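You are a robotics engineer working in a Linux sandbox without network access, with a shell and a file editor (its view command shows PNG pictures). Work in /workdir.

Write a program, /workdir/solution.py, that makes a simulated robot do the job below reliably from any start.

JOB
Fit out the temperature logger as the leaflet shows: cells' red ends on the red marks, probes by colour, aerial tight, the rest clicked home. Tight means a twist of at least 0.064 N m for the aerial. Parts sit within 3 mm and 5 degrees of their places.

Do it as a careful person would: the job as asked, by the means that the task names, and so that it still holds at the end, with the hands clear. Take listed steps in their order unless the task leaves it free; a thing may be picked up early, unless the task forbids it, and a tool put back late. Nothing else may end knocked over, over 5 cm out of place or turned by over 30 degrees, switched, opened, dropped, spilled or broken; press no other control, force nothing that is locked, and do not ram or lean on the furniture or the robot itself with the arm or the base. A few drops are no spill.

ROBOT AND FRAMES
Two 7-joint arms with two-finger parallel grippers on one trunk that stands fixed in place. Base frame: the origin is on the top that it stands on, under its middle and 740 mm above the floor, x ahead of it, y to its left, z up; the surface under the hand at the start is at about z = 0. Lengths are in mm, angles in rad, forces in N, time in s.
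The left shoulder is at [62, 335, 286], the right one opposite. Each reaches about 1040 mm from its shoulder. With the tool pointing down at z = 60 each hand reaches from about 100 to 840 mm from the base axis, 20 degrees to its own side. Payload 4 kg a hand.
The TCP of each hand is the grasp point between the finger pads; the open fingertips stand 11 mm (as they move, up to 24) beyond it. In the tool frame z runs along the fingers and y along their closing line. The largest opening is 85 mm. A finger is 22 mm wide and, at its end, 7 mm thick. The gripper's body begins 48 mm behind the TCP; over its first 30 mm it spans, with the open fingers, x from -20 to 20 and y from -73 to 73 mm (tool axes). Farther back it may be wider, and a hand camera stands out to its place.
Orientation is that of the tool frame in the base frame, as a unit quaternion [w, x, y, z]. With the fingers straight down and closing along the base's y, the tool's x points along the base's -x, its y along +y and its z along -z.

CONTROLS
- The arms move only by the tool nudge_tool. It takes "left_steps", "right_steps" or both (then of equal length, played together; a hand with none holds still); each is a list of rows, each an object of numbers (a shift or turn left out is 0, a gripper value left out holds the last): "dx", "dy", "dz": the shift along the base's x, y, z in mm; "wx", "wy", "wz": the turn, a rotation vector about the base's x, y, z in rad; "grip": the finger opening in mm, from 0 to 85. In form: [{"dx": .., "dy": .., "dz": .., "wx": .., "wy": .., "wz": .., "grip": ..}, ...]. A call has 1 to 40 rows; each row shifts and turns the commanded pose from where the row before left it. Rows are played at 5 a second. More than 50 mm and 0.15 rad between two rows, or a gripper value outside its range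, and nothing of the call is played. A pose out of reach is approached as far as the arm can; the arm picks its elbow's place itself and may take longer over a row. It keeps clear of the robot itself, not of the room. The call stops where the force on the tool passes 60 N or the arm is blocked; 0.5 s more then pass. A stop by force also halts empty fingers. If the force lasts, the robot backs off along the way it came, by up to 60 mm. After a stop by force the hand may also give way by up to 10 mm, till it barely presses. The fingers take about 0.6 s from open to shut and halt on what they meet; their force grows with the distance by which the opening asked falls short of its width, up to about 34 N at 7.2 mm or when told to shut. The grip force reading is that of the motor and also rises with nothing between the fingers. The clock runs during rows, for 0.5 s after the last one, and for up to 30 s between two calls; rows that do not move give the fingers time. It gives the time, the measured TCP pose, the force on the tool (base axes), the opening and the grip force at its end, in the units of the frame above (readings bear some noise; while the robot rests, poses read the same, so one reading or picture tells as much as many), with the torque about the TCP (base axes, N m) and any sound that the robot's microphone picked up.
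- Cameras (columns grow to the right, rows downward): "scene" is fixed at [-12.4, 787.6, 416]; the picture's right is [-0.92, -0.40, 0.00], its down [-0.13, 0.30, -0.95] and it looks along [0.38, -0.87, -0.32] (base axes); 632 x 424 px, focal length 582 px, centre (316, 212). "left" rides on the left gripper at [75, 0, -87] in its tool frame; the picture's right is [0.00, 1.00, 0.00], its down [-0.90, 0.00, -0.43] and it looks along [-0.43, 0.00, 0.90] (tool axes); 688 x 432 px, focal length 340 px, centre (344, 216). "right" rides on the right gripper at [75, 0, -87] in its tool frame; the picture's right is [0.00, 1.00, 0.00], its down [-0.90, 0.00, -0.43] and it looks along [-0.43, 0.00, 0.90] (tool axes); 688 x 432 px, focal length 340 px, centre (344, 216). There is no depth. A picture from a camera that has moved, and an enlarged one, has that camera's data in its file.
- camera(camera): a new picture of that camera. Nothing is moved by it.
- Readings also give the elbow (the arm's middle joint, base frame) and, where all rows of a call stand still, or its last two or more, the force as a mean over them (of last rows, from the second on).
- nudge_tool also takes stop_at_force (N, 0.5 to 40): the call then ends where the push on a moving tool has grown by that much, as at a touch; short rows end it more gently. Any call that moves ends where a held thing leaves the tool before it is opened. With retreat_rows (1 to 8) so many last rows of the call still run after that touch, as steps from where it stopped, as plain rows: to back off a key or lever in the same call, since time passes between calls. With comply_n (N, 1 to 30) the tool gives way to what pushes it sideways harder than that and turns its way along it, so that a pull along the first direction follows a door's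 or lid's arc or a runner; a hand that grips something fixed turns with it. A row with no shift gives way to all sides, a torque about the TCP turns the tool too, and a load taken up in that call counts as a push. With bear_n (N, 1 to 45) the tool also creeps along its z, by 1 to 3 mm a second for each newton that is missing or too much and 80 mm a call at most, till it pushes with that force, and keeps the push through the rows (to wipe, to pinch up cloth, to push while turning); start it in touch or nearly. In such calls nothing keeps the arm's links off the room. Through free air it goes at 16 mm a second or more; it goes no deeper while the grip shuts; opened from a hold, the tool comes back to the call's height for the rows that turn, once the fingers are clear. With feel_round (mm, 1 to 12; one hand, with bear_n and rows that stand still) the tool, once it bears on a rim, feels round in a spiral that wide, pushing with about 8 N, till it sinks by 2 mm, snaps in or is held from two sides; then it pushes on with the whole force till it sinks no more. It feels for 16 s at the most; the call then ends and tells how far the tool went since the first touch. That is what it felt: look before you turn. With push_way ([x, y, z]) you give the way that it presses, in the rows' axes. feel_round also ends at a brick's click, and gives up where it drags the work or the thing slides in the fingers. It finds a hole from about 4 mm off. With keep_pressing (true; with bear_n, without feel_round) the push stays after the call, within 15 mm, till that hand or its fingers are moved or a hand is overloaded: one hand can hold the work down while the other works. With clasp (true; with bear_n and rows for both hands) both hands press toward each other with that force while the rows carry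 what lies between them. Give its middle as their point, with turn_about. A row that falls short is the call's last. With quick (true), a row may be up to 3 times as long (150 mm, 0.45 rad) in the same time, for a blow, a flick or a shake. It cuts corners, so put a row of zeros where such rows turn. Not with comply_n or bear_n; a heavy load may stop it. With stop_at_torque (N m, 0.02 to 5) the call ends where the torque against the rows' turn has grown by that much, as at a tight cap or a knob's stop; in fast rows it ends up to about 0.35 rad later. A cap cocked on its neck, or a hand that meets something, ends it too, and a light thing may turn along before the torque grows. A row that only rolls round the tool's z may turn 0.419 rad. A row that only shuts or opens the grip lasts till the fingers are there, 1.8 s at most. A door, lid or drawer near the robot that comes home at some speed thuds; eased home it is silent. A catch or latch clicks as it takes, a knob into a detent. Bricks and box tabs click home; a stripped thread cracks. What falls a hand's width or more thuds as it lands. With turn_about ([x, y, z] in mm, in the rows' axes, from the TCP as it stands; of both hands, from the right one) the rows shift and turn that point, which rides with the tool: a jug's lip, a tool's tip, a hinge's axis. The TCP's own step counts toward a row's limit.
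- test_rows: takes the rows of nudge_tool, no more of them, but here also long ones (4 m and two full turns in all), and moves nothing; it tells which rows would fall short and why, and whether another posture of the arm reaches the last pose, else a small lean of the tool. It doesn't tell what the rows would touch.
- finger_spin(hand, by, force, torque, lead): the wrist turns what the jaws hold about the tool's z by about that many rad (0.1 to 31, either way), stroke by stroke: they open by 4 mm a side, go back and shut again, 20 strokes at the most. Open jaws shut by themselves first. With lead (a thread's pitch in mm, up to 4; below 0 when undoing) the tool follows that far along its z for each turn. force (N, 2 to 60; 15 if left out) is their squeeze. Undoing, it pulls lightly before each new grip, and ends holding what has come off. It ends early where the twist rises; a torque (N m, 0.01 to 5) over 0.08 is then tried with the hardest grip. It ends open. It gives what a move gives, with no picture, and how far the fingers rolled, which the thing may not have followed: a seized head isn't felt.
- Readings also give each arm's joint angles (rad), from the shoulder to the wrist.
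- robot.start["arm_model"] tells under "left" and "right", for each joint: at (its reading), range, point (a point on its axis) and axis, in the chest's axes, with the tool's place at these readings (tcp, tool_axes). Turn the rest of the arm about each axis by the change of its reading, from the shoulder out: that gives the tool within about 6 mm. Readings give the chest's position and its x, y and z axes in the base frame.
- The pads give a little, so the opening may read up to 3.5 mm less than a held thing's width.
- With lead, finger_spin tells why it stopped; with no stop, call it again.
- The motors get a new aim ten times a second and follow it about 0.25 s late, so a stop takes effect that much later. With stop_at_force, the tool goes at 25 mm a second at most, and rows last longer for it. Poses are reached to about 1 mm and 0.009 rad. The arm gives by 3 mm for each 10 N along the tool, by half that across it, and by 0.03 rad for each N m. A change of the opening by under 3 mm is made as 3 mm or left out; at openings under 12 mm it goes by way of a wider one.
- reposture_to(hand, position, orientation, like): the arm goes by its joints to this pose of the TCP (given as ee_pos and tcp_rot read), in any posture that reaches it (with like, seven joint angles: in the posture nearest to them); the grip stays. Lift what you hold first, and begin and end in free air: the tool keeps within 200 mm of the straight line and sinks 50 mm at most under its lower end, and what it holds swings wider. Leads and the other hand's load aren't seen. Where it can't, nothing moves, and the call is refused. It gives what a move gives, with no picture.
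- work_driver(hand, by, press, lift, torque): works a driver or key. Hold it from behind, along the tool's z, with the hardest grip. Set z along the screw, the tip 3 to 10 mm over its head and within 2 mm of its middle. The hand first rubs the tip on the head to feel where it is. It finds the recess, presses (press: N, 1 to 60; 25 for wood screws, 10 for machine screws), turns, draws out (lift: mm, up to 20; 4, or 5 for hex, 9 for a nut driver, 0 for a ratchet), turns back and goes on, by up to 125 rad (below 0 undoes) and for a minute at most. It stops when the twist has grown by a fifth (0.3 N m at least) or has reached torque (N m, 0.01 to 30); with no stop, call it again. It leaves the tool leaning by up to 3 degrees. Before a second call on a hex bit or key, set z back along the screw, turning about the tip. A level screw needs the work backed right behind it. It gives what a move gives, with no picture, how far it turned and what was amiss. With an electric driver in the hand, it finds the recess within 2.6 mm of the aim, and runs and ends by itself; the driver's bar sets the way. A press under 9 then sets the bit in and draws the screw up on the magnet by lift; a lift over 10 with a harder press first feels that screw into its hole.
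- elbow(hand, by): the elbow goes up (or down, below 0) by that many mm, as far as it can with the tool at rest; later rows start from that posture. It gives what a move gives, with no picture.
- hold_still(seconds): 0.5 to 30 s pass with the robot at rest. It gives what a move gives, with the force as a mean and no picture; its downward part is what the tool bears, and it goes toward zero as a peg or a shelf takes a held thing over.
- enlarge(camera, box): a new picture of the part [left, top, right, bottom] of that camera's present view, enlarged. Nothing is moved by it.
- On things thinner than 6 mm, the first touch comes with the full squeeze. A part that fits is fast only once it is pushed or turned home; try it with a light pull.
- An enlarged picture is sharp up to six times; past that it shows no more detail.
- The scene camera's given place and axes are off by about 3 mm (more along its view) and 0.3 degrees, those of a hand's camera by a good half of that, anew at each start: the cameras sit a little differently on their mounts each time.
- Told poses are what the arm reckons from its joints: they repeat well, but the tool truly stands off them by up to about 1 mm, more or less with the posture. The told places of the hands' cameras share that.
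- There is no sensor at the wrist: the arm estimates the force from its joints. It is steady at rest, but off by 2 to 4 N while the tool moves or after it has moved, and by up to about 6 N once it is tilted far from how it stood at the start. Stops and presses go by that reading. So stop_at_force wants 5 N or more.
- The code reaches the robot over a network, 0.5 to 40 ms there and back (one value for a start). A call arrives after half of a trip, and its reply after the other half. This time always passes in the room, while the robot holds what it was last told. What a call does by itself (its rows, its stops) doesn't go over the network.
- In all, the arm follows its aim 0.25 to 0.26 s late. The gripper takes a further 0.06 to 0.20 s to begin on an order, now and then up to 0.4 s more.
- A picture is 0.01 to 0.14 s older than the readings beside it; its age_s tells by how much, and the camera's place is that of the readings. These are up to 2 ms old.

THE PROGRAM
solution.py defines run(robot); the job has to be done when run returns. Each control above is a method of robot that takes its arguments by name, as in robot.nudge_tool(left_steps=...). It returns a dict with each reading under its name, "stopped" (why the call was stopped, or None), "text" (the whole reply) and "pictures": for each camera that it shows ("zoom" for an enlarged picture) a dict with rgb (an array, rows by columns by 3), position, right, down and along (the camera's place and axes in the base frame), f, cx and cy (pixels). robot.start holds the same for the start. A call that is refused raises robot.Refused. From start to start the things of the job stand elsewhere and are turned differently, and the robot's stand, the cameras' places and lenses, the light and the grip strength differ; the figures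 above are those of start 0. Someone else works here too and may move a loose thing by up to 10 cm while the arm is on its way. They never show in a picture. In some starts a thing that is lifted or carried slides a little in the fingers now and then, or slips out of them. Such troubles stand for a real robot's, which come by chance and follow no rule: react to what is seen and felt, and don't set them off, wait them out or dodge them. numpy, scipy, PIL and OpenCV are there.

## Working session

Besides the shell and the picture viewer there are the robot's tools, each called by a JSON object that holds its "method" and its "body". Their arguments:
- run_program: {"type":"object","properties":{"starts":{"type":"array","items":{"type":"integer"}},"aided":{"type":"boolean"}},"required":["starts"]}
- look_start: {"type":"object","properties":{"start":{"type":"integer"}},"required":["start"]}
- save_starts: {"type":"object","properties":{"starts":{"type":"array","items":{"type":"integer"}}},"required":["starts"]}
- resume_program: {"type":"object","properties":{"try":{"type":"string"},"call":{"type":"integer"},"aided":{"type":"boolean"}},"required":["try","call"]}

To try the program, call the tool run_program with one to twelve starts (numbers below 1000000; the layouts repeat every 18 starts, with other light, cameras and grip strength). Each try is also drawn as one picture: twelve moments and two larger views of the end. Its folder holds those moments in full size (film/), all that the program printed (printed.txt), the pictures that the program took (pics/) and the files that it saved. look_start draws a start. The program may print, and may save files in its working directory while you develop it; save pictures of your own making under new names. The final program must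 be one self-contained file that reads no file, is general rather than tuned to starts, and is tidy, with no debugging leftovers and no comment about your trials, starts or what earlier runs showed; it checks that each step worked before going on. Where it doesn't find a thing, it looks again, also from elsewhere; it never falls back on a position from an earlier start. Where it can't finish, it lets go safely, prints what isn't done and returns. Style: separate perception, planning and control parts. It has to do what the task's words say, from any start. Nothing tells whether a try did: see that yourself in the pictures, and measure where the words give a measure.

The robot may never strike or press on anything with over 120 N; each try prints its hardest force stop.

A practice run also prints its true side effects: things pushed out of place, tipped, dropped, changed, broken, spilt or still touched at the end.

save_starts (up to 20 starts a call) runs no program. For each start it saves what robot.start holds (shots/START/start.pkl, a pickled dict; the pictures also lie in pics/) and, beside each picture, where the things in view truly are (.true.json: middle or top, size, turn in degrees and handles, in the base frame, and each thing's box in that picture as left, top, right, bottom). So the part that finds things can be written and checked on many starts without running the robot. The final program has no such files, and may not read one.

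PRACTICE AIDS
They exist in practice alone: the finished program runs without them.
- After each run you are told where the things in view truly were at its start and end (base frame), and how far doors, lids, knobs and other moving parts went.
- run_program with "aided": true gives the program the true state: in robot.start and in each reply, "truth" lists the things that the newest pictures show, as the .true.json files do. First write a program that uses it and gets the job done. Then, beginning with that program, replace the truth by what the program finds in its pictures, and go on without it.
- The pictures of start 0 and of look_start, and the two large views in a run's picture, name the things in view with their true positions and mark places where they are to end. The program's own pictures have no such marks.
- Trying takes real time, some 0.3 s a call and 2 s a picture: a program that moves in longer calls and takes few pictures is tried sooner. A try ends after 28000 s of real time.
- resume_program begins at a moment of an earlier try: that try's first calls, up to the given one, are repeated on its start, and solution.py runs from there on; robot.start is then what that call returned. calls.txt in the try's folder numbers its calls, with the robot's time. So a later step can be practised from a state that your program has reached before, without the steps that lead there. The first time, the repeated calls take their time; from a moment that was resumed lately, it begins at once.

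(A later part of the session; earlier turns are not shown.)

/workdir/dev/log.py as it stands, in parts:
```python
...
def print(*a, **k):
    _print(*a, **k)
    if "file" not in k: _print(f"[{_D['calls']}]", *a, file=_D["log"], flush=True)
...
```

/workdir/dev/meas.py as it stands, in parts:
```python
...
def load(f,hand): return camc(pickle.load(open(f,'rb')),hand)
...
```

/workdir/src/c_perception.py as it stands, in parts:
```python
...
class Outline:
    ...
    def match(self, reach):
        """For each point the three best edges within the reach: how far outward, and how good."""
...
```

```bash
cd /workdir && cat > dev/g1.py <<'E'
import sys,re,glob,collections
rows=collections.defaultdict(list)
for d in sorted(sum((glob.glob(f'runs/{n}_start*') for n in sys.argv[1:]),[])):
    tr={}
    for l in open(d+'/trace.txt'):
        m=re.search(r'gap (\S+)',l)
        if m and m.group(1)!='None': tr[int(l.split()[0])]=float(m.group(1))
    cur=None
    for l in open(d+'/log.txt'):
        m=re.match(r'\[(\d+)[^\]]*\] (.*)',l)
        if not m: continue
        n,t=int(m.group(1)),m.group(2)
        if t.startswith('move'): cur=re.match(r'move (.*?) (left|right)',t).group(1).split()[-1]
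        if t.startswith('gripped'): g0=n; w=t.split()[-1]
        if t.startswith('in hand'):
            gs=[tr[k] for k in range(g0,n+1) if k in tr]
            f=re.search(r'firm .*?ry\S+ (\S+) ERR\[(.*?)\] slid .*?ry\S+ (\S+) ERR\[(.*?)\]',t)
            rows[cur].append((d[5:],n,w,gs[0],round(gs[-1]-gs[0],1),f.group(1),f.group(2),f.group(3),f.group(4),'SLID' in t))
for k,v in rows.items():
    import numpy as np
    s=np.array([float(r[5]) for r in v]); dg=np.array([r[4] for r in v])
    print(k,len(v),'support pct',np.percentile(s,[0,5,25,50]).round(2),'dgap',dg.min(),dg.max())
    for r in v:
        if abs(r[4])>0.35 or float(r[5])<0.4 or r[-1]: print('   ',r)
E
python dev/g1.py 016 019 021; cat src/d_planning.py | sed -n 175,425p
```

```text
cell 38 support pct [0.39 0.4  0.59 0.65] dgap 0.0 0.0
    ('021_start89', 159, '26', 26.0, 0.0, '0.39', '0.6 0.5 0.1', '0.23', ' 0.8  0.3 -2.8', False)
cover 20 support pct [0.31 0.31 0.46 0.56] dgap 0.0 0.0
    ('016_start55', 216, '42', 41.6, 0.0, '0.55', '0.3 0.6 0.9', '0.67', '-1.2 -3.2  0.6', True)
    ('016_start59', 263, '42', 41.6, 0.0, '0.56', '0.4 1.  1.9', '0.69', '0.1 4.1 1.8', True)
    ('016_start70', 200, '42', 41.6, 0.0, '0.58', '0.5 0.2 0.5', '0.72', '-0.2  3.7  0.1', True)
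    ('019_start78', 189, '42', 41.6, 0.0, '0.31', '-0.3 -2.   5.1', '0.71', ' 1.7 -3.3 -2.3', True)
    ('019_start81', 191, '42', 41.6, 0.0, '0.31', '-2.2 -0.7  8.3', '0.48', '0.2 0.4 0.6', True)
display 19 support pct [0.31 0.4  0.6  0.68] dgap 0.0 0.0
    ('016_start54', 244, '54', 54.0, 0.0, '0.31', '-0.7 -1.   0.9', '0.31', '-0.3 -1.1  1.5', False)
stick 19 support pct [0.33 0.37 0.48 0.56] dgap -0.4 0.0
    ('016_start59', 395, '19', 18.8, 0.0, '0.33', '-3.  -0.6  3.6', '0.30', '-3.3 -0.7  3.8', False)
    ('016_start70', 305, '19', 18.8, 0.0, '0.48', '-0.2 -0.1  2.1', '0.68', ' 1.2 -0.1 -0. ', True)
    ('019_start75', 368, '19', 19.2, -0.4, '0.45', ' 0.9  0.3 -0.7', '0.46', ' 1.1  0.4 -0.8', False)
    ('019_start79', 323, '19', 18.9, 0.0, '0.37', ' 1.  -1.2 -0.2', '0.39', ' 1.6 -1.5 -0.5', False)
    ('021_start84', 382, '19', 19.6, -0.4, '0.75', '-1.5 -1.7 -0.9', '0.26', '-1.5 -1.7 -3.8', False)
aerial 20 support pct [0.08 0.23 0.64 0.71] dgap -4.0 0.0
    ('021_start87', 432, '17', 15.2, -4.0, '0.24', ' 3.4 -2.4 21.8', '0.27', ' 3.7 -2.2 18.8', False)
    ('021_start87', 450, '17', 15.2, -3.2, '0.08', ' 8.3 -7.9 22.7', '0.15', ' 9.4 -6.5 16.4', True)
probe 68 support pct [0.25 0.3  0.37 0.39] dgap -0.5 0.0
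    ('016_start54', 502, '15.80', 15.6, 0.0, '0.37', ' 0.4 -0.9  2. ', '0.37', ' 0.4 -1.6  1.7', False)
    ('016_start59', 493, '15.80', 15.8, 0.0, '0.38', '0.5 0.1 2.1', '0.37', ' 0.6 -0.   1.4', False)
    ('016_start59', 586, '15.80', 15.8, 0.0, '0.29', ' 0.9 -0.9  2.5', '0.29', ' 0.8 -0.1  2.1', False)
    ('016_start59', 665, '15.80', 15.8, 0.0, '0.25', ' 1.2 -2.6  2.8', '0.26', ' 1.3 -2.6  2.9', False)
    ('016_start70', 402, '15.80', 16.0, 0.0, '0.27', ' 0.6 -0.1 -0. ', '0.34', '1.2 0.2 0. ', True)
    ('016_start70', 449, '15.80', 16.0, 0.0, '0.33', '0.3 0.2 0.2', '0.37', ' 0.3 -0.5  1. ', False)
    ('016_start70', 497, '15.80', 16.0, 0.0, '0.36', ' 0.2 -0.6  0.4', '0.33', ' 0.1 -0.4  0.4', False)
    ('016_start70', 547, '15.80', 16.0, 0.0, '0.31', '1.  0.8 1.2', '0.29', '-2.1  2.5  1.5', False)
    ('019_start73', 535, '15.80', 15.9, 0.0, '0.37', ' 1.3 -1.   0.1', '0.37', ' 1.4 -1.7 -0.5', False)
    ('019_start73', 624, '15.80', 15.9, 0.0, '0.37', ' 0.9 -0.8 -0.1', '0.34', ' 1.1  1.4 -6.5', False)
    ('019_start75', 509, '15.80', 16.0, 0.0, '0.39', '-0.6 -0.5  1. ', '0.42', '-0.5 -0.   0.7', False)
    ('019_start75', 554, '15.80', 16.0, 0.0, '0.37', '-0.1 -0.6  0.4', '0.35', '-0.4  0.7 -0.2', False)
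    ('019_start75', 597, '15.80', 16.0, 0.0, '0.36', '-0.1  0.1  0.8', '0.36', '-0.2 -0.2  0.1', False)
    ('019_start78', 414, '15.80', 16.0, -0.3, '0.33', ' 1.   1.1 -1. ', '0.34', ' 1.   1.9 -1.2', False)
    ('019_start78', 464, '15.80', 16.0, 0.0, '0.34', '0.3 1.1 0.3', '0.34', ' 0.5 -1.3 -3.1', False)
    ('019_start78', 509, '15.80', 16.0, 0.0, '0.37', ' 0.4  1.2 -0.3', '0.34', ' 0.3  2.6 -6.8', False)
    ('019_start78', 558, '15.80', 16.0, 0.0, '0.36', ' 0.2  0.2 -0.3', '0.36', '-0.6 -1.5 -2.4', False)
    ('019_start79', 421, '15.80', 15.9, 0.0, '0.39', '0.2 0.5 0.5', '0.38', ' 0.3  0.7 -2.3', False)
    ('019_start79', 514, '15.80', 15.9, 0.0, '0.36', '-0.6 -0.1  0.2', '0.40', '-0.7 -0.3 -2.9', False)
    ('019_start79', 561, '15.80', 15.7, 0.0, '0.39', '-0.4  0.3  0.3', '0.40', ' 5.5  1.7 -1.7', False)
    ('019_start80', 417, '15.80', 16.0, -0.5, '0.39', '-1. -1.  3.', '0.38', '-0.1  1.   4.6', False)
    ('019_start81', 456, '15.80', 16.1, 0.0, '0.37', '0.7 1.  0.9', '0.35', '0.2 2.2 3.1', False)
    ('019_start81', 540, '15.80', 16.1, 0.0, '0.38', '0.6 1.  1.1', '0.38', '0.3 1.2 1. ', False)
    ('019_start85', 487, '15.80', 16.0, 0.0, '0.38', ' 0.2 -0.6  0.5', '0.39', '-0.9 -1.3 -1.3', False)
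    ('019_start85', 533, '15.80', 16.0, 0.0, '0.33', '0.9 0.2 1.8', '0.33', '1.4 0.4 2.3', False)
    ('019_start85', 583, '15.80', 16.0, 0.0, '0.29', '0.7 0.  1. ', '0.29', ' 0.8 -0.   1.5', False)
    ('021_start82', 438, '15.80', 15.6, 0.0, '0.39', ' 0.  -0.9  1.7', '0.39', '-0.1 -2.  -0.3', False)
    ('021_start82', 488, '15.80', 16.0, 0.0, '0.38', ' 1.1 -0.8  2.3', '0.39', ' 1.4 -1.8  0.2', False)
    ('021_start82', 534, '15.80', 16.0, 0.0, '0.37', ' 0.6 -1.1  2.4', '0.37', ' 0.6 -1.  -6.7', False)
    ('021_start82', 591, '15.80', 16.0, 0.0, '0.39', ' 0.8 -0.2  1.5', '0.37', ' 0.1 -1.1  0. ', False)
    ('021_start83', 421, '15.80', 16.0, 0.0, '0.38', '-0.4 -0.4  1.3', '0.39', '-0.3 -1.5 -0.8', False)
    ('021_start83', 552, '15.80', 15.7, 0.0, '0.37', '-0.  -1.   1.2', '0.37', ' 0.  -1.  -7.9', False)
    ('021_start84', 642, '15.80', 16.0, 0.0, '0.36', '-0.3 -1.2  0.3', '0.34', '-0.2 -1.1 -8.7', False)
    ('021_start86', 470, '15.80', 16.1, 0.0, '0.39', '-0.2  0.6  1.5', '0.33', ' 0.7 -0.7 -0.6', False)
    ('021_start86', 515, '15.80', 15.6, 0.0, '0.36', '-0.3  1.1  1.4', '0.29', ' 0.4  0.1 -2. ', False)
    ('021_start86', 565, '15.80', 16.1, 0.0, '0.39', '-0.3 -0.3  2. ', '0.42', '-1.  -1.  -0.2', False)
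    ('021_start89', 566, '15.80', 16.1, 0.0, '0.37', ' 0.5 -0.4  0.4', '0.38', ' 1.  -0.6 -2.9', False)
        twist = self.kinematics.twist_after(angles, tool_line(start, end, 0, 60, 0.4))
        return round((twist - goal) / math.tau)

    @staticmethod
    def in_the_open(pose, share=1.0):
        """The pose drawn toward the middle of the table and set upright, both by a share of the way."""
        heading, lean = heading_and_lean(pose)
        return frame(tool_rotation(heading, (1 - share) * lean),
                     pose[:3, 3] + share * ((380, 0, 0) - pose[:3, 3]) * (1, 0.4, 0))

    def way(self, relief, angles, start, end, cloud):
        """Tool poses from over the start to over the end that keep the cloud clear, or None."""
        turns, best, best_cost = self.windings(angles, start, end), None, math.inf
        for margin, pull in ((12, 0), (12, 0.4), (12, 1), (6, 0.4), (6, 1)):
            first, last = self.in_the_open(start, pull), self.in_the_open(end, pull)
            path = [start, *tool_line(first, last, turns, 30, 0.13)]
            if pull:
                path[1:] = *tool_line(start, first, 0, 30), *path[1:], *tool_line(last, end, 0, 30)
            floor = max(pose[2, 3] + 15 - relief.room(carry(pose, cloud), margin) for pose in path)
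            if floor > 450:
                continue
            path = [shifted(pose, Z * max(0, floor - pose[2, 3])) for pose in path]
            ease = min(self.kinematics.posture(pose)[1] for pose in path[::-2])
            cost = floor + 50 * pull + 30 * (12 - margin) + 600 * max(0, 0.15 - ease)
            if ease > 0 and cost < best_cost:
                best, best_cost = path, cost
            if ease > 0.15 and floor < 250:
                break
        return best

    def can_tour(self, relief, angles, poses, cloud):
        """Whether there is a way from each of the poses to the next."""
        for start, end in itertools.pairwise(poses):
            if self.way(relief, angles, start, end, cloud) is None:
                return False
            angles = self.kinematics.posture(end)[0]
        return True

    def lookouts(self, relief, start, target, height, tried=()):
        """Sets of three tool poses whose camera sees the target from different sides, with their costs."""
        for heading in np.arange(12) * math.tau / 12:
            rotation = tool_rotation(heading)
            for rise in (0, 50, 110, 180):
                eyes = [target + (height + rise) * (rot(Z * heading) @ (-back, aside, 1))
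                        for back, aside in ((0.12, -0.38), (0.65, 0), (0.12, 0.38))]
                poses = [frame(rotation, eye - rotation @ CAMERA_PLACE) for eye in eyes]
                cost = 3 * sum(relief.hand_cost(shifted(pose, -10 * Z), (85,)) for pose in poses)
                cost += sum(map(self.reach_cost, poses)) if math.isfinite(cost) else 0
                if math.isfinite(cost):
                    cost += rise / 80 + 0.2 * turn_between(start, poses[0])
                    cost += sum(2 * relief.hides(target, eye) for eye in eyes)
                    cost += sum(3 * max(0, 1.6 - turn_between(old, poses[0])) for old in tried)
                    yield cost, min(poses, poses[::-1], key=lambda way: distance(start, way[0]))
                    break


def grasps_across(kind, axis, width):
    """Tool poses in a part's frame that close on it along one axis, with the cost and bearing of each."""
    first = X if axis[2] else Z
    span = np.arange(-round(kind.radius), round(kind.radius) + 1)
    plane = (span[:, None, None] * first + span[:, None] * np.cross(axis, first)).reshape(-1, 3)
    faces = plane[np.all([kind.holds(kind.centre + plane + side * axis * width / 2, 0.12)
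                          for side in (-1, 1)], axis=0)]
    middle, tip = kind.centre + faces.mean(0), tip_reach(width)
    faces, body = faces - faces.mean(0), kind.cloud - middle
    deepest = np.where(np.abs(body @ axis) > 6, 36, 46 + tip)
    for bearing in range(32):
        along = rot(axis * bearing * math.tau / 32) @ first
        across = np.cross(axis, along)
        u, v = faces @ across, faces @ along
        for aside in (a for a in (0, -4, 4, -8, 8, -14, 14, -24, 24, -40, 40) if abs(a) < u.max() + 3):
            limit = (body @ along + deepest)[np.abs(body @ across - aside) < 22].min()
            depths = np.arange(min(limit, v.max() + 8), v.min() + 3, -1.4)[:, None]
            shares = ramp(depths - v, 1, 6.5) * ramp(np.abs(u - aside), 11, 8) + 1e-9
            weights = shares / shares.sum(1, keepdims=True)
            centres = weights @ faces
            spreads = np.sqrt(np.abs(weights @ (faces ** 2).sum(1) - (centres ** 2).sum(1)))
            firmness = shares.max(1) * spreads
            costs = (3 / (1 + firmness) + 0.03 * np.linalg.norm(centres, axis=1)
                     + 0.06 * np.abs(centres @ across - aside))
            for depth, cost in zip(depths[firmness > 0.45, 0], costs[firmness > 0.45]):
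                for side in (-1, 1) if cost < 2.3 else ():
                    yield (frame(np.transpose([side * across, side * axis, along]),
                                 middle + aside * across + (depth - tip) * along), cost, side * (bearing + 1))


@functools.cache
def grasps(kind):
    """All grasps of a kind of part as arrays: tool poses, costs, families and widths."""
    rows = [(tool, cost + 0.25 * number, 100 * number + bearing, width)
            for number, (axis, width) in enumerate(kind.handling.grips)
            for tool, cost, bearing in grasps_across(kind, axis, width)]
    return [np.array(column) for column in zip(*rows)]


def squared(error, grasp, kind):
    """Where a part lies in jaws that closed on it a little off: they centre it and set it square."""
    centre = carry(error @ grasp, kind.centre) * (1, 0, 1)
    rotation = rot(Y * rotvec(error)[1]) @ grasp[:3, :3]
    return frame(rotation, centre - rotation @ kind.centre)


def way_out(tool):
    """The most upward direction in which open fingers can leave a part."""
    return unit(Z - tool[2, 1] * tool[:3, 1])


@dataclass
class Hold:
    """A tool pose on a part, with the opening that the fingers have before and after."""
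    tool: np.ndarray
    gap: float
    cost: float


PLAYS = ((12, 0.0), (7, 0.3))


def hold_at(relief, tool, width):
    """The hold with an opening that leaves the fingers room to come and go."""
    backs = (0, 10, 25) if abs(tool[2, 1]) > 0.06 else (0,)
    stops = [shifted(tool, way_out(tool) * back) for back in backs]
    cost, gap = min((extra + max(relief.hand_cost(stop, (width, width + play)) for stop in stops),
                     width + play) for play, extra in PLAYS)
    return Hold(tool, gap, cost)


class Holds:
    """The room that each grasp has on a part in one pose: first roughly for all, then on demand."""

    def __init__(self, relief, kind, pose, most_lean=1.15, most_roll=0.55, lean_cost=0.4):
        tools, _, _, self.widths = grasps(kind)
        self.relief, self.kind, self.pose = relief, kind, pose
        self.tools = (pose @ kind.twins)[:, None].astype(np.float32) @ tools.astype(np.float32)
        lean, roll = np.arccos(np.clip(-self.tools[..., 2, 2], -1, 1)), np.abs(self.tools[..., 2, 1])
        self.tilts = np.where((lean < most_lean) & (roll < math.sin(most_roll)),
                              lean_cost * lean * (lean + 0.5) + roll ** 2, math.inf)
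        self.bounds, self.known = self.tilts.copy(), {}
        for width in set(self.widths):
            corners = fingers(round(width + PLAYS[-1][0])).corners
            corners = thinned(corners[corners[:, 2] > -30], 8).astype(np.float32)
            for tools, bounds in zip(self.tools, self.bounds):
                some = np.isfinite(bounds) & (self.widths == width)
                bounds[some] += relief.tips_cost(
                    corners @ tools[some, :3, :3].transpose(0, 2, 1) + tools[some, None, :3, 3])

    @property
    def least(self):
        """No move to or from this pose can cost less."""
        return (grasps(self.kind)[1] + self.bounds).min()

    def options(self, number):
        """The holds that have room for one of the grasps."""
        if number not in self.known:
            self.known[number] = []
            for twin in np.flatnonzero(np.isfinite(self.bounds[:, number])):
                tool = self.pose @ self.kind.twins[twin] @ grasps(self.kind)[0][number]
                hold = hold_at(self.relief, tool, self.widths[number])
                hold.cost += self.tilts[twin, number]
                if math.isfinite(hold.cost):
                    self.known[number].append(hold)
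        return self.known[number]


@dataclass
class Move:
    """One arm takes a part with one grasp, to its seat or to a place on the table."""
    side: str
    width: float
    pick: Hold
    put: Hold
    goal: np.ndarray
    cost: float


def best_move(planners, source, goal, limit=math.inf):
    """The cheapest move between two poses of a part that costs less than the limit, or None."""
    _, costs, families, widths = grasps(source.kind)
    bounds = costs + source.bounds.min(0) + goal.bounds.min(0)
    best, tries = None, collections.Counter()
    for number in np.argsort(bounds):
        if bounds[number] >= limit - 0.05 or tries.total() > 120:
            break
        if tries[families[number]] >= 5:
            continue
        tries[families[number]] += 1
        for planner in planners if source.options(number) and goal.options(number) else ():
            picks, puts = (sorted(((hold.cost + planner.reach_cost(hold.tool), hold)
                                   for hold in holds.options(number)), key=lambda pair: pair[0])[:8]
                           for holds in (source, goal))
            for (pick_cost, pick), (put_cost, put) in itertools.product(picks, puts):
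                cost = costs[number] + pick_cost + put_cost + 0.02 * np.abs(pick.tool - put.tool)[:3, :3].sum()
                if cost < limit:
                    best, limit = Move(planner.side, widths[number], pick, put, goal.pose, cost), cost
    return best


def parking_poses(relief, kind):
    """For each way of lying, the poses in which a part can be laid down on the bare table."""
    for down in kind.handling.parks:
        rest = frame(rot_between(down, -Z))
        centre, lowest = carry(rest, kind.centre), carry(rest, kind.corners)[:, 2].min()
        yaws = [0] if kind.is_round and down[2] else np.arange(8) * math.tau / 8
        yield [flat(*spot, -lowest, yaw) @ shifted(rest, -centre * (1, 1, 0))
               for spot, room in relief.free_spots(5) if room > kind.radius + 12 for yaw in yaws]


def next_move(planners, relief, part, seat):
    """The move that takes a part to its seat, or first to where it can be held much better."""
    kind = part.kind
    source = Holds(relief, kind, part.pose)
    seated = Holds(relief, kind, seat, kind.handling.lean, 0.1, 1.2)
    direct = best_move(planners, source, seated)
    if direct and direct.cost < seated.least + 1.6:
        return direct
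    best, best_cost, any_move = direct, direct.cost - 1.2 if direct else math.inf, None
    for poses in parking_poses(relief, kind):
        for pose in poses:
            parked = Holds(relief, kind, pose, most_roll=0.1)
            onward = best_move(planners, parked, seated, best_cost - 0.3)
            move = (onward or not (any_move or best)) and best_move(planners, source, parked)
            any_move = any_move or move
            if onward and move and onward.cost + 0.3 * move.cost < best_cost:
                best, best_cost = move, onward.cost + 0.3 * move.cost
        if best:
            return best
    return any_move


def best_put(planner, relief, kind, grasp, width, goals, like):
    """The best hold in which a part, as it now lies in the fingers, comes to one of the goals."""
    holds = []
    for goal, twin in itertools.product(goals, kind.twins):
        tool = goal @ twin @ inverse(grasp)
        if angle_between(-Z, tool[:3, 2]) < 1.2 and abs(tool[2, 1]) < 0.2:
            hold = hold_at(relief, tool, width)
            if math.isfinite(hold.cost):
                hold.cost += planner.reach_cost(tool) + 0.1 * turn_between(tool, like)
                holds.append(hold)
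    return min((hold for hold in holds if math.isfinite(hold.cost)), key=lambda hold: hold.cost, default=None)


def best_press(planners, relief, kind, pose):
    """The arm and the hold in which the fingertips stand on top of a part, or None."""
    (point, gap), options = kind.handling.top, []
    for heading in yaw_of(pose) + np.arange(12) * math.tau / 12:
        tool = frame(tool_rotation(heading), carry(pose, point) + Z * tip_reach(gap))
        cost = relief.hand_cost(shifted(tool, -Z * 2), (gap,))
        options += [(planner.side, Hold(tool, gap, cost + planner.reach_cost(tool))) for planner in planners]
    best = min(options, key=lambda option: option[1].cost)
    return best if math.isfinite(best[1].cost) else None
```

```bash
cd /workdir && cat > dev/g2.py <<'E'
import sys,re,glob
out=[]
for d in sorted(sum((glob.glob(f'runs/{n}_start*') for n in sys.argv[1:]),[])):
    tr={int(l.split()[0]):l for l in open(d+'/trace.txt')}
    cur=None
    for l in open(d+'/log.txt'):
        m=re.match(r'\[(\d+)[^\]]*\] (.*)',l)
        if not m: continue
        n,t=int(m.group(1)),m.group(2)
        if t.startswith('move'): cur=t
        if t.startswith('gripped') and 'aerial' in cur:
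            p=re.search(r'-> \[(.*?)\]',tr[n]).group(1).split(', ')
            out.append((float(p[2]),t.split()[1],d[5:],cur[5:70]))
for o in sorted(out): print(o)
E
python dev/g2.py 016 019 021; python - <<'E'
import json
for t in json.load(open('/workdir/shots/15/pics/'+sorted(__import__('os').listdir('/workdir/shots/15/pics'))[0].split('.')[0].rsplit('_',1)[0]+'_scene.true.json')):
    if 'aerial' in str(t): print(t)
E
ls shots/15/pics; ls dev
```

```text
(39.3, '18.00', '019_start73', 'aerial right w17 cost 1.45 (0.14,0.15) lean 23,22 gaps 29,29 to [')
(40.2, '15.60', '019_start73', 'aerial right w17 cost 2.87 (0.00,0.00) lean 0,0 gaps 29,29 to [16')
(41.3, '14.80', '016_start55', 'aerial right w17 cost 2.85 (0.00,0.00) lean 0,0 gaps 29,29 to [16')
(41.4, '17.60', '016_start55', 'aerial right w17 cost 1.31 (0.14,0.15) lean 22,22 gaps 29,29 to [')
(49.1, '17.30', '019_start78', 'aerial right w17 cost 2.31 (0.00,0.00) lean 0,0 gaps 29,29 to [43')
(49.8, '15.50', '016_start70', 'aerial right w17 cost 2.24 (0.00,0.00) lean 0,0 gaps 29,29 to [34')
(49.8, '16.10', '021_start89', 'aerial right w17 cost 2.77 (0.00,0.00) lean 0,0 gaps 29,29 to [33')
(50.2, '15.70', '021_start83', 'aerial right w17 cost 2.66 (0.00,0.00) lean 0,0 gaps 29,29 to [23')
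(50.3, '15.20', '021_start84', 'aerial right w17 cost 2.28 (0.00,0.00) lean 0,0 gaps 29,29 to [36')
(50.3, '15.50', '019_start75', 'aerial right w17 cost 2.49 (0.00,0.00) lean 0,0 gaps 29,29 to [22')
(50.5, '15.60', '019_start81', 'aerial right w17 cost 2.24 (0.00,0.00) lean 0,0 gaps 29,29 to [20')
(50.5, '15.70', '019_start79', 'aerial right w17 cost 2.41 (0.00,0.00) lean 0,0 gaps 29,29 to [34')
(50.6, '15.60', '019_start76', 'aerial right w17 cost 2.24 (0.00,0.00) lean 0,0 gaps 29,29 to [25')
(50.8, '15.20', '019_start74', 'aerial left w17 cost 2.83 (0.00,0.00) lean 0,0 gaps 29,29 to [153')
(51.1, '15.10', '021_start86', 'aerial right w17 cost 3.02 (0.00,0.00) lean 0,0 gaps 29,29 to [ 2')
(51.1, '15.20', '021_start87', 'aerial right w17 cost 2.35 (0.00,0.00) lean 0,0 gaps 29,29 to [15')
(51.2, '14.70', '019_start85', 'aerial left w17 cost 3.12 (0.00,0.00) lean 0,0 gaps 29,29 to [259')
(51.8, '14.40', '021_start82', 'aerial right w17 cost 2.28 (0.00,0.00) lean 0,0 gaps 29,29 to [35')
(52.0, '14.50', '019_start80', 'aerial right w17 cost 2.32 (0.00,0.00) lean 0,0 gaps 29,29 to [27')
(52.1, '14.40', '016_start54', 'aerial right w17 cost 2.27 (0.00,0.00) lean 0,0 gaps 29,29 to [37')
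(52.1, '14.50', '016_start59', 'aerial left w17 cost 3.05 (0.00,0.00) lean 0,0 gaps 29,29 to [251')
000_left.json
000_left.png
000_left.true.json
000_right.json
000_right.png
000_right.true.json
000_scene.json
000_scene.png
000_scene.true.json
acc.pkl
am.py
arm0.py
ba0.py
ba1.py
bad.sh
cache
cal0.pkl
cols.pkl
common.py
data.py
e1.py
e2.py
e3.py
e4.py
e5.py
e6.py
e7.py
ev.py
f1.py
f2.py
f3.py
f4.py
f5.py
fitmodel.py
g1.py
g2.py
grid.py
h1.py
h2.py
h3.py
lg.sh
lib0.py
list.py
list2.py
log.py
m1.py
m2.py
m3.py
m4.py
m5.py
m6.py
meas.py
mont.py
p1.py
p2.py
par.sh
stock.py
sum.sh
t1.py
t10.py
t11.py
t12.py
t13.py
t2.py
t3.py
t4.py
t5.py
t6.py
t7.py
t8.py
t9.py
tk.py
w1.py
```

```bash
cd /workdir && cat > solution.py <<'E'
import numpy as np
def show(tag,r):
    print(tag,r['time_s'],r['right_ee_pos'],'F',r['right_contact_force'],'gap',r['right_finger_gap'],r['right_gripper_force'],str(r.get('stopped'))[:40],r.get('heard'))
def truth(robot):
    r=robot.camera(camera='scene')
    print([(t['centre'],t.get('size'),{k:v for k,v in t.items() if k not in('name','centre','size','box')}) for t in r['truth'] if t['name']=='aerial'])
def run(robot):
    n=lambda rows,**k: robot.nudge_tool(right_steps=rows,**k)
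    truth(robot)
    show('down',n([{'dz':-2.5}]*33+[{}],stop_at_force=7))
    for i in range(14):
        r=n([{'dz':-1},{},{}]); show('step',r)
        if r['right_contact_force'][2]>4: break
    r=n([{'dz':0.3*r['right_contact_force'][2]+1},{},{}]); show('up',r)
    show('grip',n([{'grip':0},{},{}]))
    robot.camera(camera='right')
    truth(robot)
    show('lift',n([{'dz':5.5}]*4+[{},{}]))
    truth(robot)
    show('lift',n([{'dz':14}]*2+[{},{}]))
    truth(robot)
    show('carry',n([{'dx':-14,'dy':24}]*12+[{},{}]))
    truth(robot)
    robot.camera(camera='right')
E
grep -n "^42[0-9] \|^ *42[0-9]" runs/021_start87/calls.txt | cut -c1-150
```

```text
420:420 704.1 s nudge_tool
421:421 705.2 s nudge_tool
422:422 706.4 s nudge_tool
423:423 707.5 s nudge_tool
424:424 714.8 s nudge_tool
425:425 715.7 s nudge_tool
426:426 717.1 s nudge_tool
427:427 718.8 s nudge_tool
428:428 718.9 s test_rows
429:429 720.2 s nudge_tool
```

{"method": "resume_program", "body": {"try": "021_start87", "call": 423, "aided": true}}

```text
start 87: the program ran to its end; ended at 733 s after 21 calls; force stops 0; side effects: lg aerial is still touched; picture: runs/022_start87/film.png
truly, at the start (base frame, mm): logger case middle [249.0, 23.0, 29.0], turned 150.0 degrees; lithium cell middle [278.0, 340.0, 23.0], turned 0.0 degrees; lithium cell middle [249.0, 241.0, 23.0], turned 160.0 degrees; battery cover middle [335.0, 244.0, 28.0], turned -113.0 degrees; display module middle [299.0, -204.0, 22.0], turned -125.0 degrees; memory stick middle [283.0, -295.0, 16.0], turned -78.0 degrees; aerial middle [325.0, -262.0, 53.0], turned -78.0 degrees; red probe middle [364.0, -184.0, 55.0], turned -78.0 degrees; yellow probe middle [380.0, -258.0, 55.0], turned -78.0 degrees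; green probe middle [357.0, -146.0, 55.0], turned -78.0 degrees; purple probe middle [372.0, -221.0, 55.0], turned -78.0 degrees; logger leaflet middle [537.0, 151.0, 133.0], turned -86.0 degrees; probe board middle [311.0, -214.0, 13.0], turned -78.0 degrees; battery board middle [313.0, 305.0, 7.0], turned -90.0 degrees
truly, at the end (base frame, mm): logger case middle [249.0, 23.0, 29.0], turned 149.0 degrees; battery cover middle [274.0, 65.0, 52.0], turned -31.0 degrees; display module middle [298.0, -2.0, 40.0], turned 150.0 degrees; memory stick middle [225.0, 40.0, 48.0], turned 149.0 degrees; aerial middle [158.0, 22.0, 84.0], turned -82.0 degrees; red probe middle [364.0, -184.0, 55.0], turned -78.0 degrees; yellow probe middle [380.0, -258.0, 55.0], turned -78.0 degrees; green probe middle [357.0, -146.0, 55.0], turned -78.0 degrees; purple probe middle [372.0, -221.0, 55.0], turned -78.0 degrees; probe board middle [311.0, -214.0, 13.0], turned -78.0 degrees; battery board middle [313.0, 305.0, 7.0], turned -90.0 degrees; logger leaflet middle [537.0, 151.0, 133.0], turned -86.0 degrees
[([325.0, -262.0, 53.0], [18.0, 18.0, 85.0], {'yaw': -78.0, 'tilt': 0, 'foot_top_z': [10.0, 95.0]})]
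down 714.9 [325.4, -263.1, 53.2] F [-2.3, 0.4, -0.2] gap 28.8 0.0 None None
step 716.0 [325.2, -263.1, 52.1] F [-2.7, 0.1, 0.3] gap 28.8 0.0 None None
step 717.1 [325.4, -263.2, 51.1] F [-0.8, -0.6, 0.4] gap 28.8 0.0 None None
step 718.2 [325.3, -263.1, 49.9] F [-1.5, 0.6, 0.5] gap 28.8 0.1 None None
step 719.4 [325.3, -263.0, 48.6] F [-1.9, 1.0, 0.9] gap 28.8 0.1 None None
step 720.5 [325.3, -263.2, 48.0] F [0.7, -0.6, -1.1] gap 28.8 0.2 None None
step 721.6 [325.5, -263.3, 47.0] F [0.2, -1.3, 0.7] gap 28.8 0.0 None None
step 722.7 [325.7, -263.3, 46.8] F [0.1, -0.7, 3.0] gap 28.8 0.0 None None
step 723.8 [326.0, -263.2, 46.8] F [-1.0, -0.3, 5.1] gap 28.8 0.1 None None
up 725.0 [325.1, -262.7, 47.8] F [-1.7, 0.8, -1.5] gap 28.8 0.1 None None
grip 726.3 [325.1, -262.8, 48.0] F [-1.7, 0.6, -0.7] gap 17.9 21.1 None None
[([325.0, -263.0, 53.0], [18.0, 18.0, 85.0], {'yaw': -78.0, 'tilt': 2, 'foot_top_z': [10.0, 96.0]})]
lift 728.1 [325.2, -262.6, 69.4] F [-1.4, -1.9, -2.4] gap 11.2 20.8 None None
[([326.0, -263.0, 57.0], [18.0, 18.0, 85.0], {'yaw': -81.0, 'tilt': 1, 'foot_top_z': [14.0, 99.0]})]
lift 729.4 [325.0, -262.6, 97.6] F [0.6, 1.5, -1.6] gap 11.2 21.2 None None
[([326.0, -263.0, 85.0], [18.0, 18.0, 85.0], {'yaw': -81.0, 'tilt': 1, 'foot_top_z': [42.0, 127.0]})]
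carry 732.8 [157.4, 21.4, 97.3] F [3.1, -4.9, 1.3] gap 11.2 20.2 None None
[([158.0, 22.0, 84.0], [18.0, 18.0, 85.0], {'yaw': -82.0, 'tilt': 6, 'foot_top_z': [41.0, 128.0]})]
```

```bash
cd /workdir && grep -l "left the tool" runs/*/trace.txt | while read f; do echo == $f; grep -B4 -A1 "left the tool" $f | cut -c1-230; done; grep -H "slipped out" runs/*/log.txt runs/*/printed.txt | cut -c1-200; sed -n 1,175p src/d_planning.py
```

```text
== runs/016_start59/trace.txt
627 1018.7 nudge_tool right 3 [0 0 0] [0.0]  -> [351.2, -192.8, 57.8] F [0.7, 0.5, 1.4] T [-0.09, 0.04, -0.13] gap 15.5  
628 1020.5 nudge_tool right 6 [ 0.  0. 22.]   -> [351.5, -192.3, 79.9] F [-0.3, 0.0, -1.3] T [0.09, -0.16, -0.21] gap 15.5  
629 1020.5 test_rows right 9 [-84.5 165.3  18.4]  
630 1021.7 nudge_tool right 3 [ 0.   0.  20.3]   -> [351.5, -192.9, 100.8] F [-0.5, 0.9, -0.2] T [-0.17, -0.13, -0.13] gap 15.5  
631 1023.5 nudge_tool right 9 [-84.5 165.9  -0.6]   -> [275.8, -44.2, 99.7] F [1.7, -1.2, 0.5] T [0.39, 0.17, 0.26] gap 0.0  stopped in row 7 (right hand): the held thing left the tool; the commanded pose is now the
632 1023.5 test_rows right 15 [ 35.  129.  153.3]  
== runs/019_start74/trace.txt
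545 963.8 nudge_tool left 3 [-0.5 -0.7 -0.5]   -> [236.9, 66.0, 168.8] F [-1.5, 1.0, 1.5] T [-0.18, -0.13, 0.01] gap 8.4  
546 970.5 nudge_tool left 32 [  0.1   0.2 -77. ]  {'stop_at_force': 5} -> [236.6, 65.8, 95.6] F [-4.5, -0.2, 1.4] T [0.01, -0.5, 0.03] gap 8.8  stopped in row 31 (left hand): the force on the tool changed by as much as was asked; 
547 971.6 nudge_tool left 3 [ 0.4  0.4 -3.8]  {'stop_at_force': 5} -> [237.1, 66.0, 95.7] F [-6.3, -0.4, 3.7] T [0.08, -0.73, -0.01] gap 8.8  stopped in row 3 (left hand): the force on the tool changed by as much as was asked; the
548 973.7 nudge_tool left 8 [0 0 0]  {'bear_n': 33, 'push_way': [0, 0, -1]} -> [236.9, 65.1, 88.5] F [-5.1, 4.6, 33.1] T [0.15, -0.33, 0.14] gap 10.8 snap 
549 975.4 nudge_tool left 3 [0.  0.  9.3]   -> [237.2, 65.2, 90.4] F [-3.0, 1.4, 6.5] T [0.29, -0.15, 0.06] gap 11.6  stopped in row 3 (left hand): the held thing left the tool; the commanded pose is now the 
550 977.9 nudge_tool left 10 [-0.2  1.  78.2]   -> [237.5, 65.5, 169.4] F [-2.1, -0.4, 0.0] T [0.0, -0.22, 0.02] gap 9.2  
== runs/019_start80/trace.txt
99 197.3 nudge_tool left 2 [-0.2 -0.2 -1.8]  {'stop_at_force': 7.0} -> [263.3, 252.1, 31.3] F [-0.5, -0.2, 2.0] T [0.0, -0.06, 0.15] gap 32.8  
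100 198.7 nudge_tool left 3 [0 0 0] [0.0]  -> [263.3, 252.2, 31.3] F [-0.6, -0.2, 1.9] T [-0.02, -0.08, 0.15] gap 26.0  
101 200.4 nudge_tool left 6 [ 0.  0. 22.]   -> [263.7, 252.3, 53.7] F [-0.5, -0.2, -1.2] T [-0.04, 0.01, -0.14] gap 26.0  
102 200.4 test_rows left 14 [  32.3 -119.9   49.5]  
103 201.7 nudge_tool left 4 [ 0.   0.  48.8]   -> [263.4, 252.1, 102.3] F [-0.8, -0.3, -0.6] T [-0.01, -0.15, -0.05] gap 0.0  stopped in row 4 (left hand): the held thing left the tool; the commanded pose is now the 
104 201.7 test_rows left 9 [ 94.8  94.2 150.7]  
runs/016_start59/log.txt:[631] Setback: the red probe slipped out of the fingers.
runs/019_start80/log.txt:[103] Setback: the first cell slipped out of the fingers.
runs/016_start59/printed.txt:Setback: the red probe slipped out of the fingers.
runs/019_start80/printed.txt:Setback: the first cell slipped out of the fingers.


# =====================================================================================
# Planning
# =====================================================================================

class Kinematics:
    """A shoulder-elbow-wrist model of one arm, good enough to judge reach and joint limits."""

    SWIVELS = (0.0, -0.3, 0.3, -0.6, 0.6)

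    def __init__(self, model, chest):
        points = np.array(model["point"]) + chest
        axes = np.array(model["axis"])
        tool = np.array(model["tool_axes"]).T
        shoulder, elbow, wrist = points[1], points[3], points[5]
        self.shoulder = np.array([points[0][0], points[0][1], shoulder[2]])
        self.upper = np.linalg.norm(elbow - shoulder)
        self.fore = np.linalg.norm(wrist - elbow)
        self.hand = np.linalg.norm(np.array(model["tcp"]) + chest - wrist)
        self.limits = np.array(model["range"])
        self.signs = np.ones(7)
        for joint, link in ((0, Z), (2, elbow - shoulder), (4, wrist - elbow), (6, tool[:, 2])):
            self.signs[joint] = np.sign(axes[joint] @ link)
        self.flange = self._chain(np.array(model["at"]) * self.signs).T @ tool

    @staticmethod
    def _chain(angles):
        rotation = np.eye(3)
        for joint, angle in enumerate(angles):
            rotation = rotation @ rot((Y if joint % 2 else Z) * angle)
        return rotation

    def _solve(self, pose, swivel):
        """Joint angles with the elbow swung from its highest place; the wrist bends either way."""
        reach = pose[:3, 3] - self.hand * pose[:3, 2] - self.shoulder
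        span = np.linalg.norm(reach)
        cosine = (span ** 2 - self.upper ** 2 - self.fore ** 2) / (2 * self.upper * self.fore)
        bend = math.acos(float(np.clip(cosine, -1, 1)))
        lift = math.atan2(self.fore * math.sin(bend), self.upper + self.fore * math.cos(bend))
        pitch = angle_between(Z, reach) - lift
        upper = rot(unit(reach) * swivel) @ self._chain([math.atan2(reach[1], reach[0]), pitch])
        side = 1 if upper[0, 2] * reach[0] + upper[1, 2] * reach[1] >= 0 else -1
        first = zyz_angles(upper, side)
        wrist = (upper @ rot(Y * bend)).T @ pose[:3, :3] @ self.flange.T
        return [np.array([*first, bend, *zyz_angles(wrist, way)]) * self.signs for way in (1, -1)]

    def posture(self, pose):
        """The best joint angles for a tool pose, and their ease: room to the limits, 0 if none."""
        best, best_ease = None, -np.inf
        for swivel in self.SWIVELS:
            for angles in self._solve(pose, swivel):
                room = np.minimum(angles - self.limits[:, 0], self.limits[:, 1] - angles)
                room[3] = 4 * min(room[3], angles[3] - 0.5)
                room[4] -= 0.9
                ease = min(room[1:].min(), 0.6)
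                ease = ease * (1 - abs(swivel)) if ease > 0 else ease
                ease -= 0.01 * abs(angles[4])
                if ease > best_ease:
                    best, best_ease = angles, ease
            if best_ease > 0.4:
                break
        return best, best_ease

    def twist(self, angles):
        """How far the wrist is wound up."""
        signed = np.asarray(angles) * self.signs
        return signed[4] + signed[6]

    def twist_after(self, angles, path):
        twist = self.twist(angles)
        for pose in path:
            twist += wrap(self.twist(self._solve(pose, 0.0)[0]) - twist)
        return twist


def zyz_angles(rotation, way):
    middle = way * math.acos(float(np.clip(rotation[2, 2], -1, 1)))
    first = math.atan2(way * rotation[1, 2], way * rotation[0, 2]) if abs(middle) > 1e-3 else 0.0
    return first, middle, yaw_of(rot(-Y * middle) @ rot(-Z * first) @ rotation)


class Relief:
    """The height of everything on the table, by the square millimetre, grown by a few margins."""

    CORNER, SIZE, MARGINS = np.array([-120, -720]), np.array([960, 1480]), (1, 3, 6, 12)

    def __init__(self, things):
        tenths = np.zeros(self.SIZE, np.int16)
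        for thing in things:
            for solid in thing.kind.solids:
                window, top = self._top_view(solid, thing.pose.tobytes())
                tenths[window] = np.maximum(tenths[window], top)
        self.grown = {margin: cv2.dilate(tenths, disc(margin)) for margin in self.MARGINS}

    @classmethod
    @functools.lru_cache(maxsize=100)
    def _top_view(cls, solid, pose_bytes):
        pose = np.frombuffer(pose_bytes).reshape(4, 4)
        cells = cls._cells(carry(pose, solid.corners))
        window = tuple(slice(low, high + 1) for low, high in zip(cells.min(0), cells.max(0)))
        x, y = np.mgrid[window] + cls.CORNER[:, None, None]
        origins = carry(inverse(pose), np.stack([x, y, np.full_like(x, 1000)], -1))
        drop = np.array([solid.cast(line, -pose[2:3, :3]) for line in origins])
        return window, (10 * np.maximum(1000 - drop, 0)).round().astype(np.int16)

    @classmethod
    def _cells(cls, points):
        return np.clip((points[..., :2] - cls.CORNER + 0.5).astype(np.int32), 0, cls.SIZE - 1)

    def room(self, points, margin):
        """How far a cloud could sink before one of its points comes within the margin of something."""
        cells = self._cells(points)
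        return (points[..., 2] - self.grown[margin][cells[..., 0], cells[..., 1]] / 10).min(-1)

    def hides(self, target, eye):
        return self.room(np.linspace(target, eye, 80)[3:], 3) < 0

    def tips_cost(self, tips):
        """Zero for fingers with room all round, infinite for those that would touch something."""
        room = self.room(tips, 1)
        return (np.where(room < 0.8, math.inf, 0.3 * ramp(room, 3, 0.8))
                + 0.9 * (self.room(tips, 3) < 0.8) + 0.15 * (self.room(tips, 6) < 0.8))

    def hand_cost(self, tool, gaps):
        body = carry(tool, HAND_BODY.cloud)
        wide_room = self.room(body, 12)
        if self.room(body, 6) < 5 or wide_room < -250:
            return math.inf
        tips = carry(tool, np.concatenate([fingers(round(gap)).cloud for gap in gaps]))
        return float(self.tips_cost(tips)) + 0.4 * (wide_room < 10)

    def free_spots(self, count):
        """Places on the bare table, well within reach, with the most room round them."""
        room = cv2.distanceTransform((self.grown[1] == 0).astype(np.uint8), cv2.DIST_L2, 3)
        places = np.mgrid[200:461:20, -460:461:20].reshape(2, -1).T
        room = room[tuple(self._cells(places).T)]
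        worth = np.minimum(room, 110) - 0.1 * np.linalg.norm(places - (340, 0), axis=1)
        spots = []
        for place, space in zip(places[np.argsort(-worth)], room[np.argsort(-worth)]):
            if len(spots) < count and all(np.linalg.norm(place - spot) > 110 for spot, _ in spots):
                spots.append((place, space))
        return spots


class Planner:
    """Finds tool poses and ways for one arm."""

    FAR_SIDE = 410

    def __init__(self, side, model, chest):
        self.side, self.sign = side, 1 if side == "left" else -1
        self.kinematics = Kinematics(model, chest)
        self.eases = {}
        self.shunned = []

    def station(self, x, y):
        """A pose high over the arm's own half, with the camera facing the middle."""
        return frame(tool_rotation(-self.sign * math.pi / 2), (x, self.sign * y, 380))

    def reach_cost(self, tool):
        """Zero for a tool pose within easy reach, infinite for one that is out of it."""
        key = (tool[:3] * (20, 20, 20, 0.1)).round().astype(int).tobytes()
        if key not in self.eases:
            self.eases[key] = self.kinematics.posture(tool)[1]
        across = -(self.sign * carry(tool, HAND_BODY.corners)[:, 1]).min()
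        if self.eases[key] < 0.08 or across > self.FAR_SIDE:
            return math.inf
        failures = sum(distance(tool, pose) < 90 and turn_between(tool, pose) < 0.5 for pose in self.shunned)
        return 6 * max(0, 0.35 - self.eases[key]) + 0.003 * max(0, -self.sign * tool[1, 3]) + 2 * failures

    def windings(self, angles, start, end):
        """The whole extra turns that bring the wrist to the end pose within its limits."""
        goal = self.kinematics.twist(self.kinematics.posture(end)[0])
        twist = self.kinematics.twist_after(angles, tool_line(start, end, 0, 60, 0.4))
```

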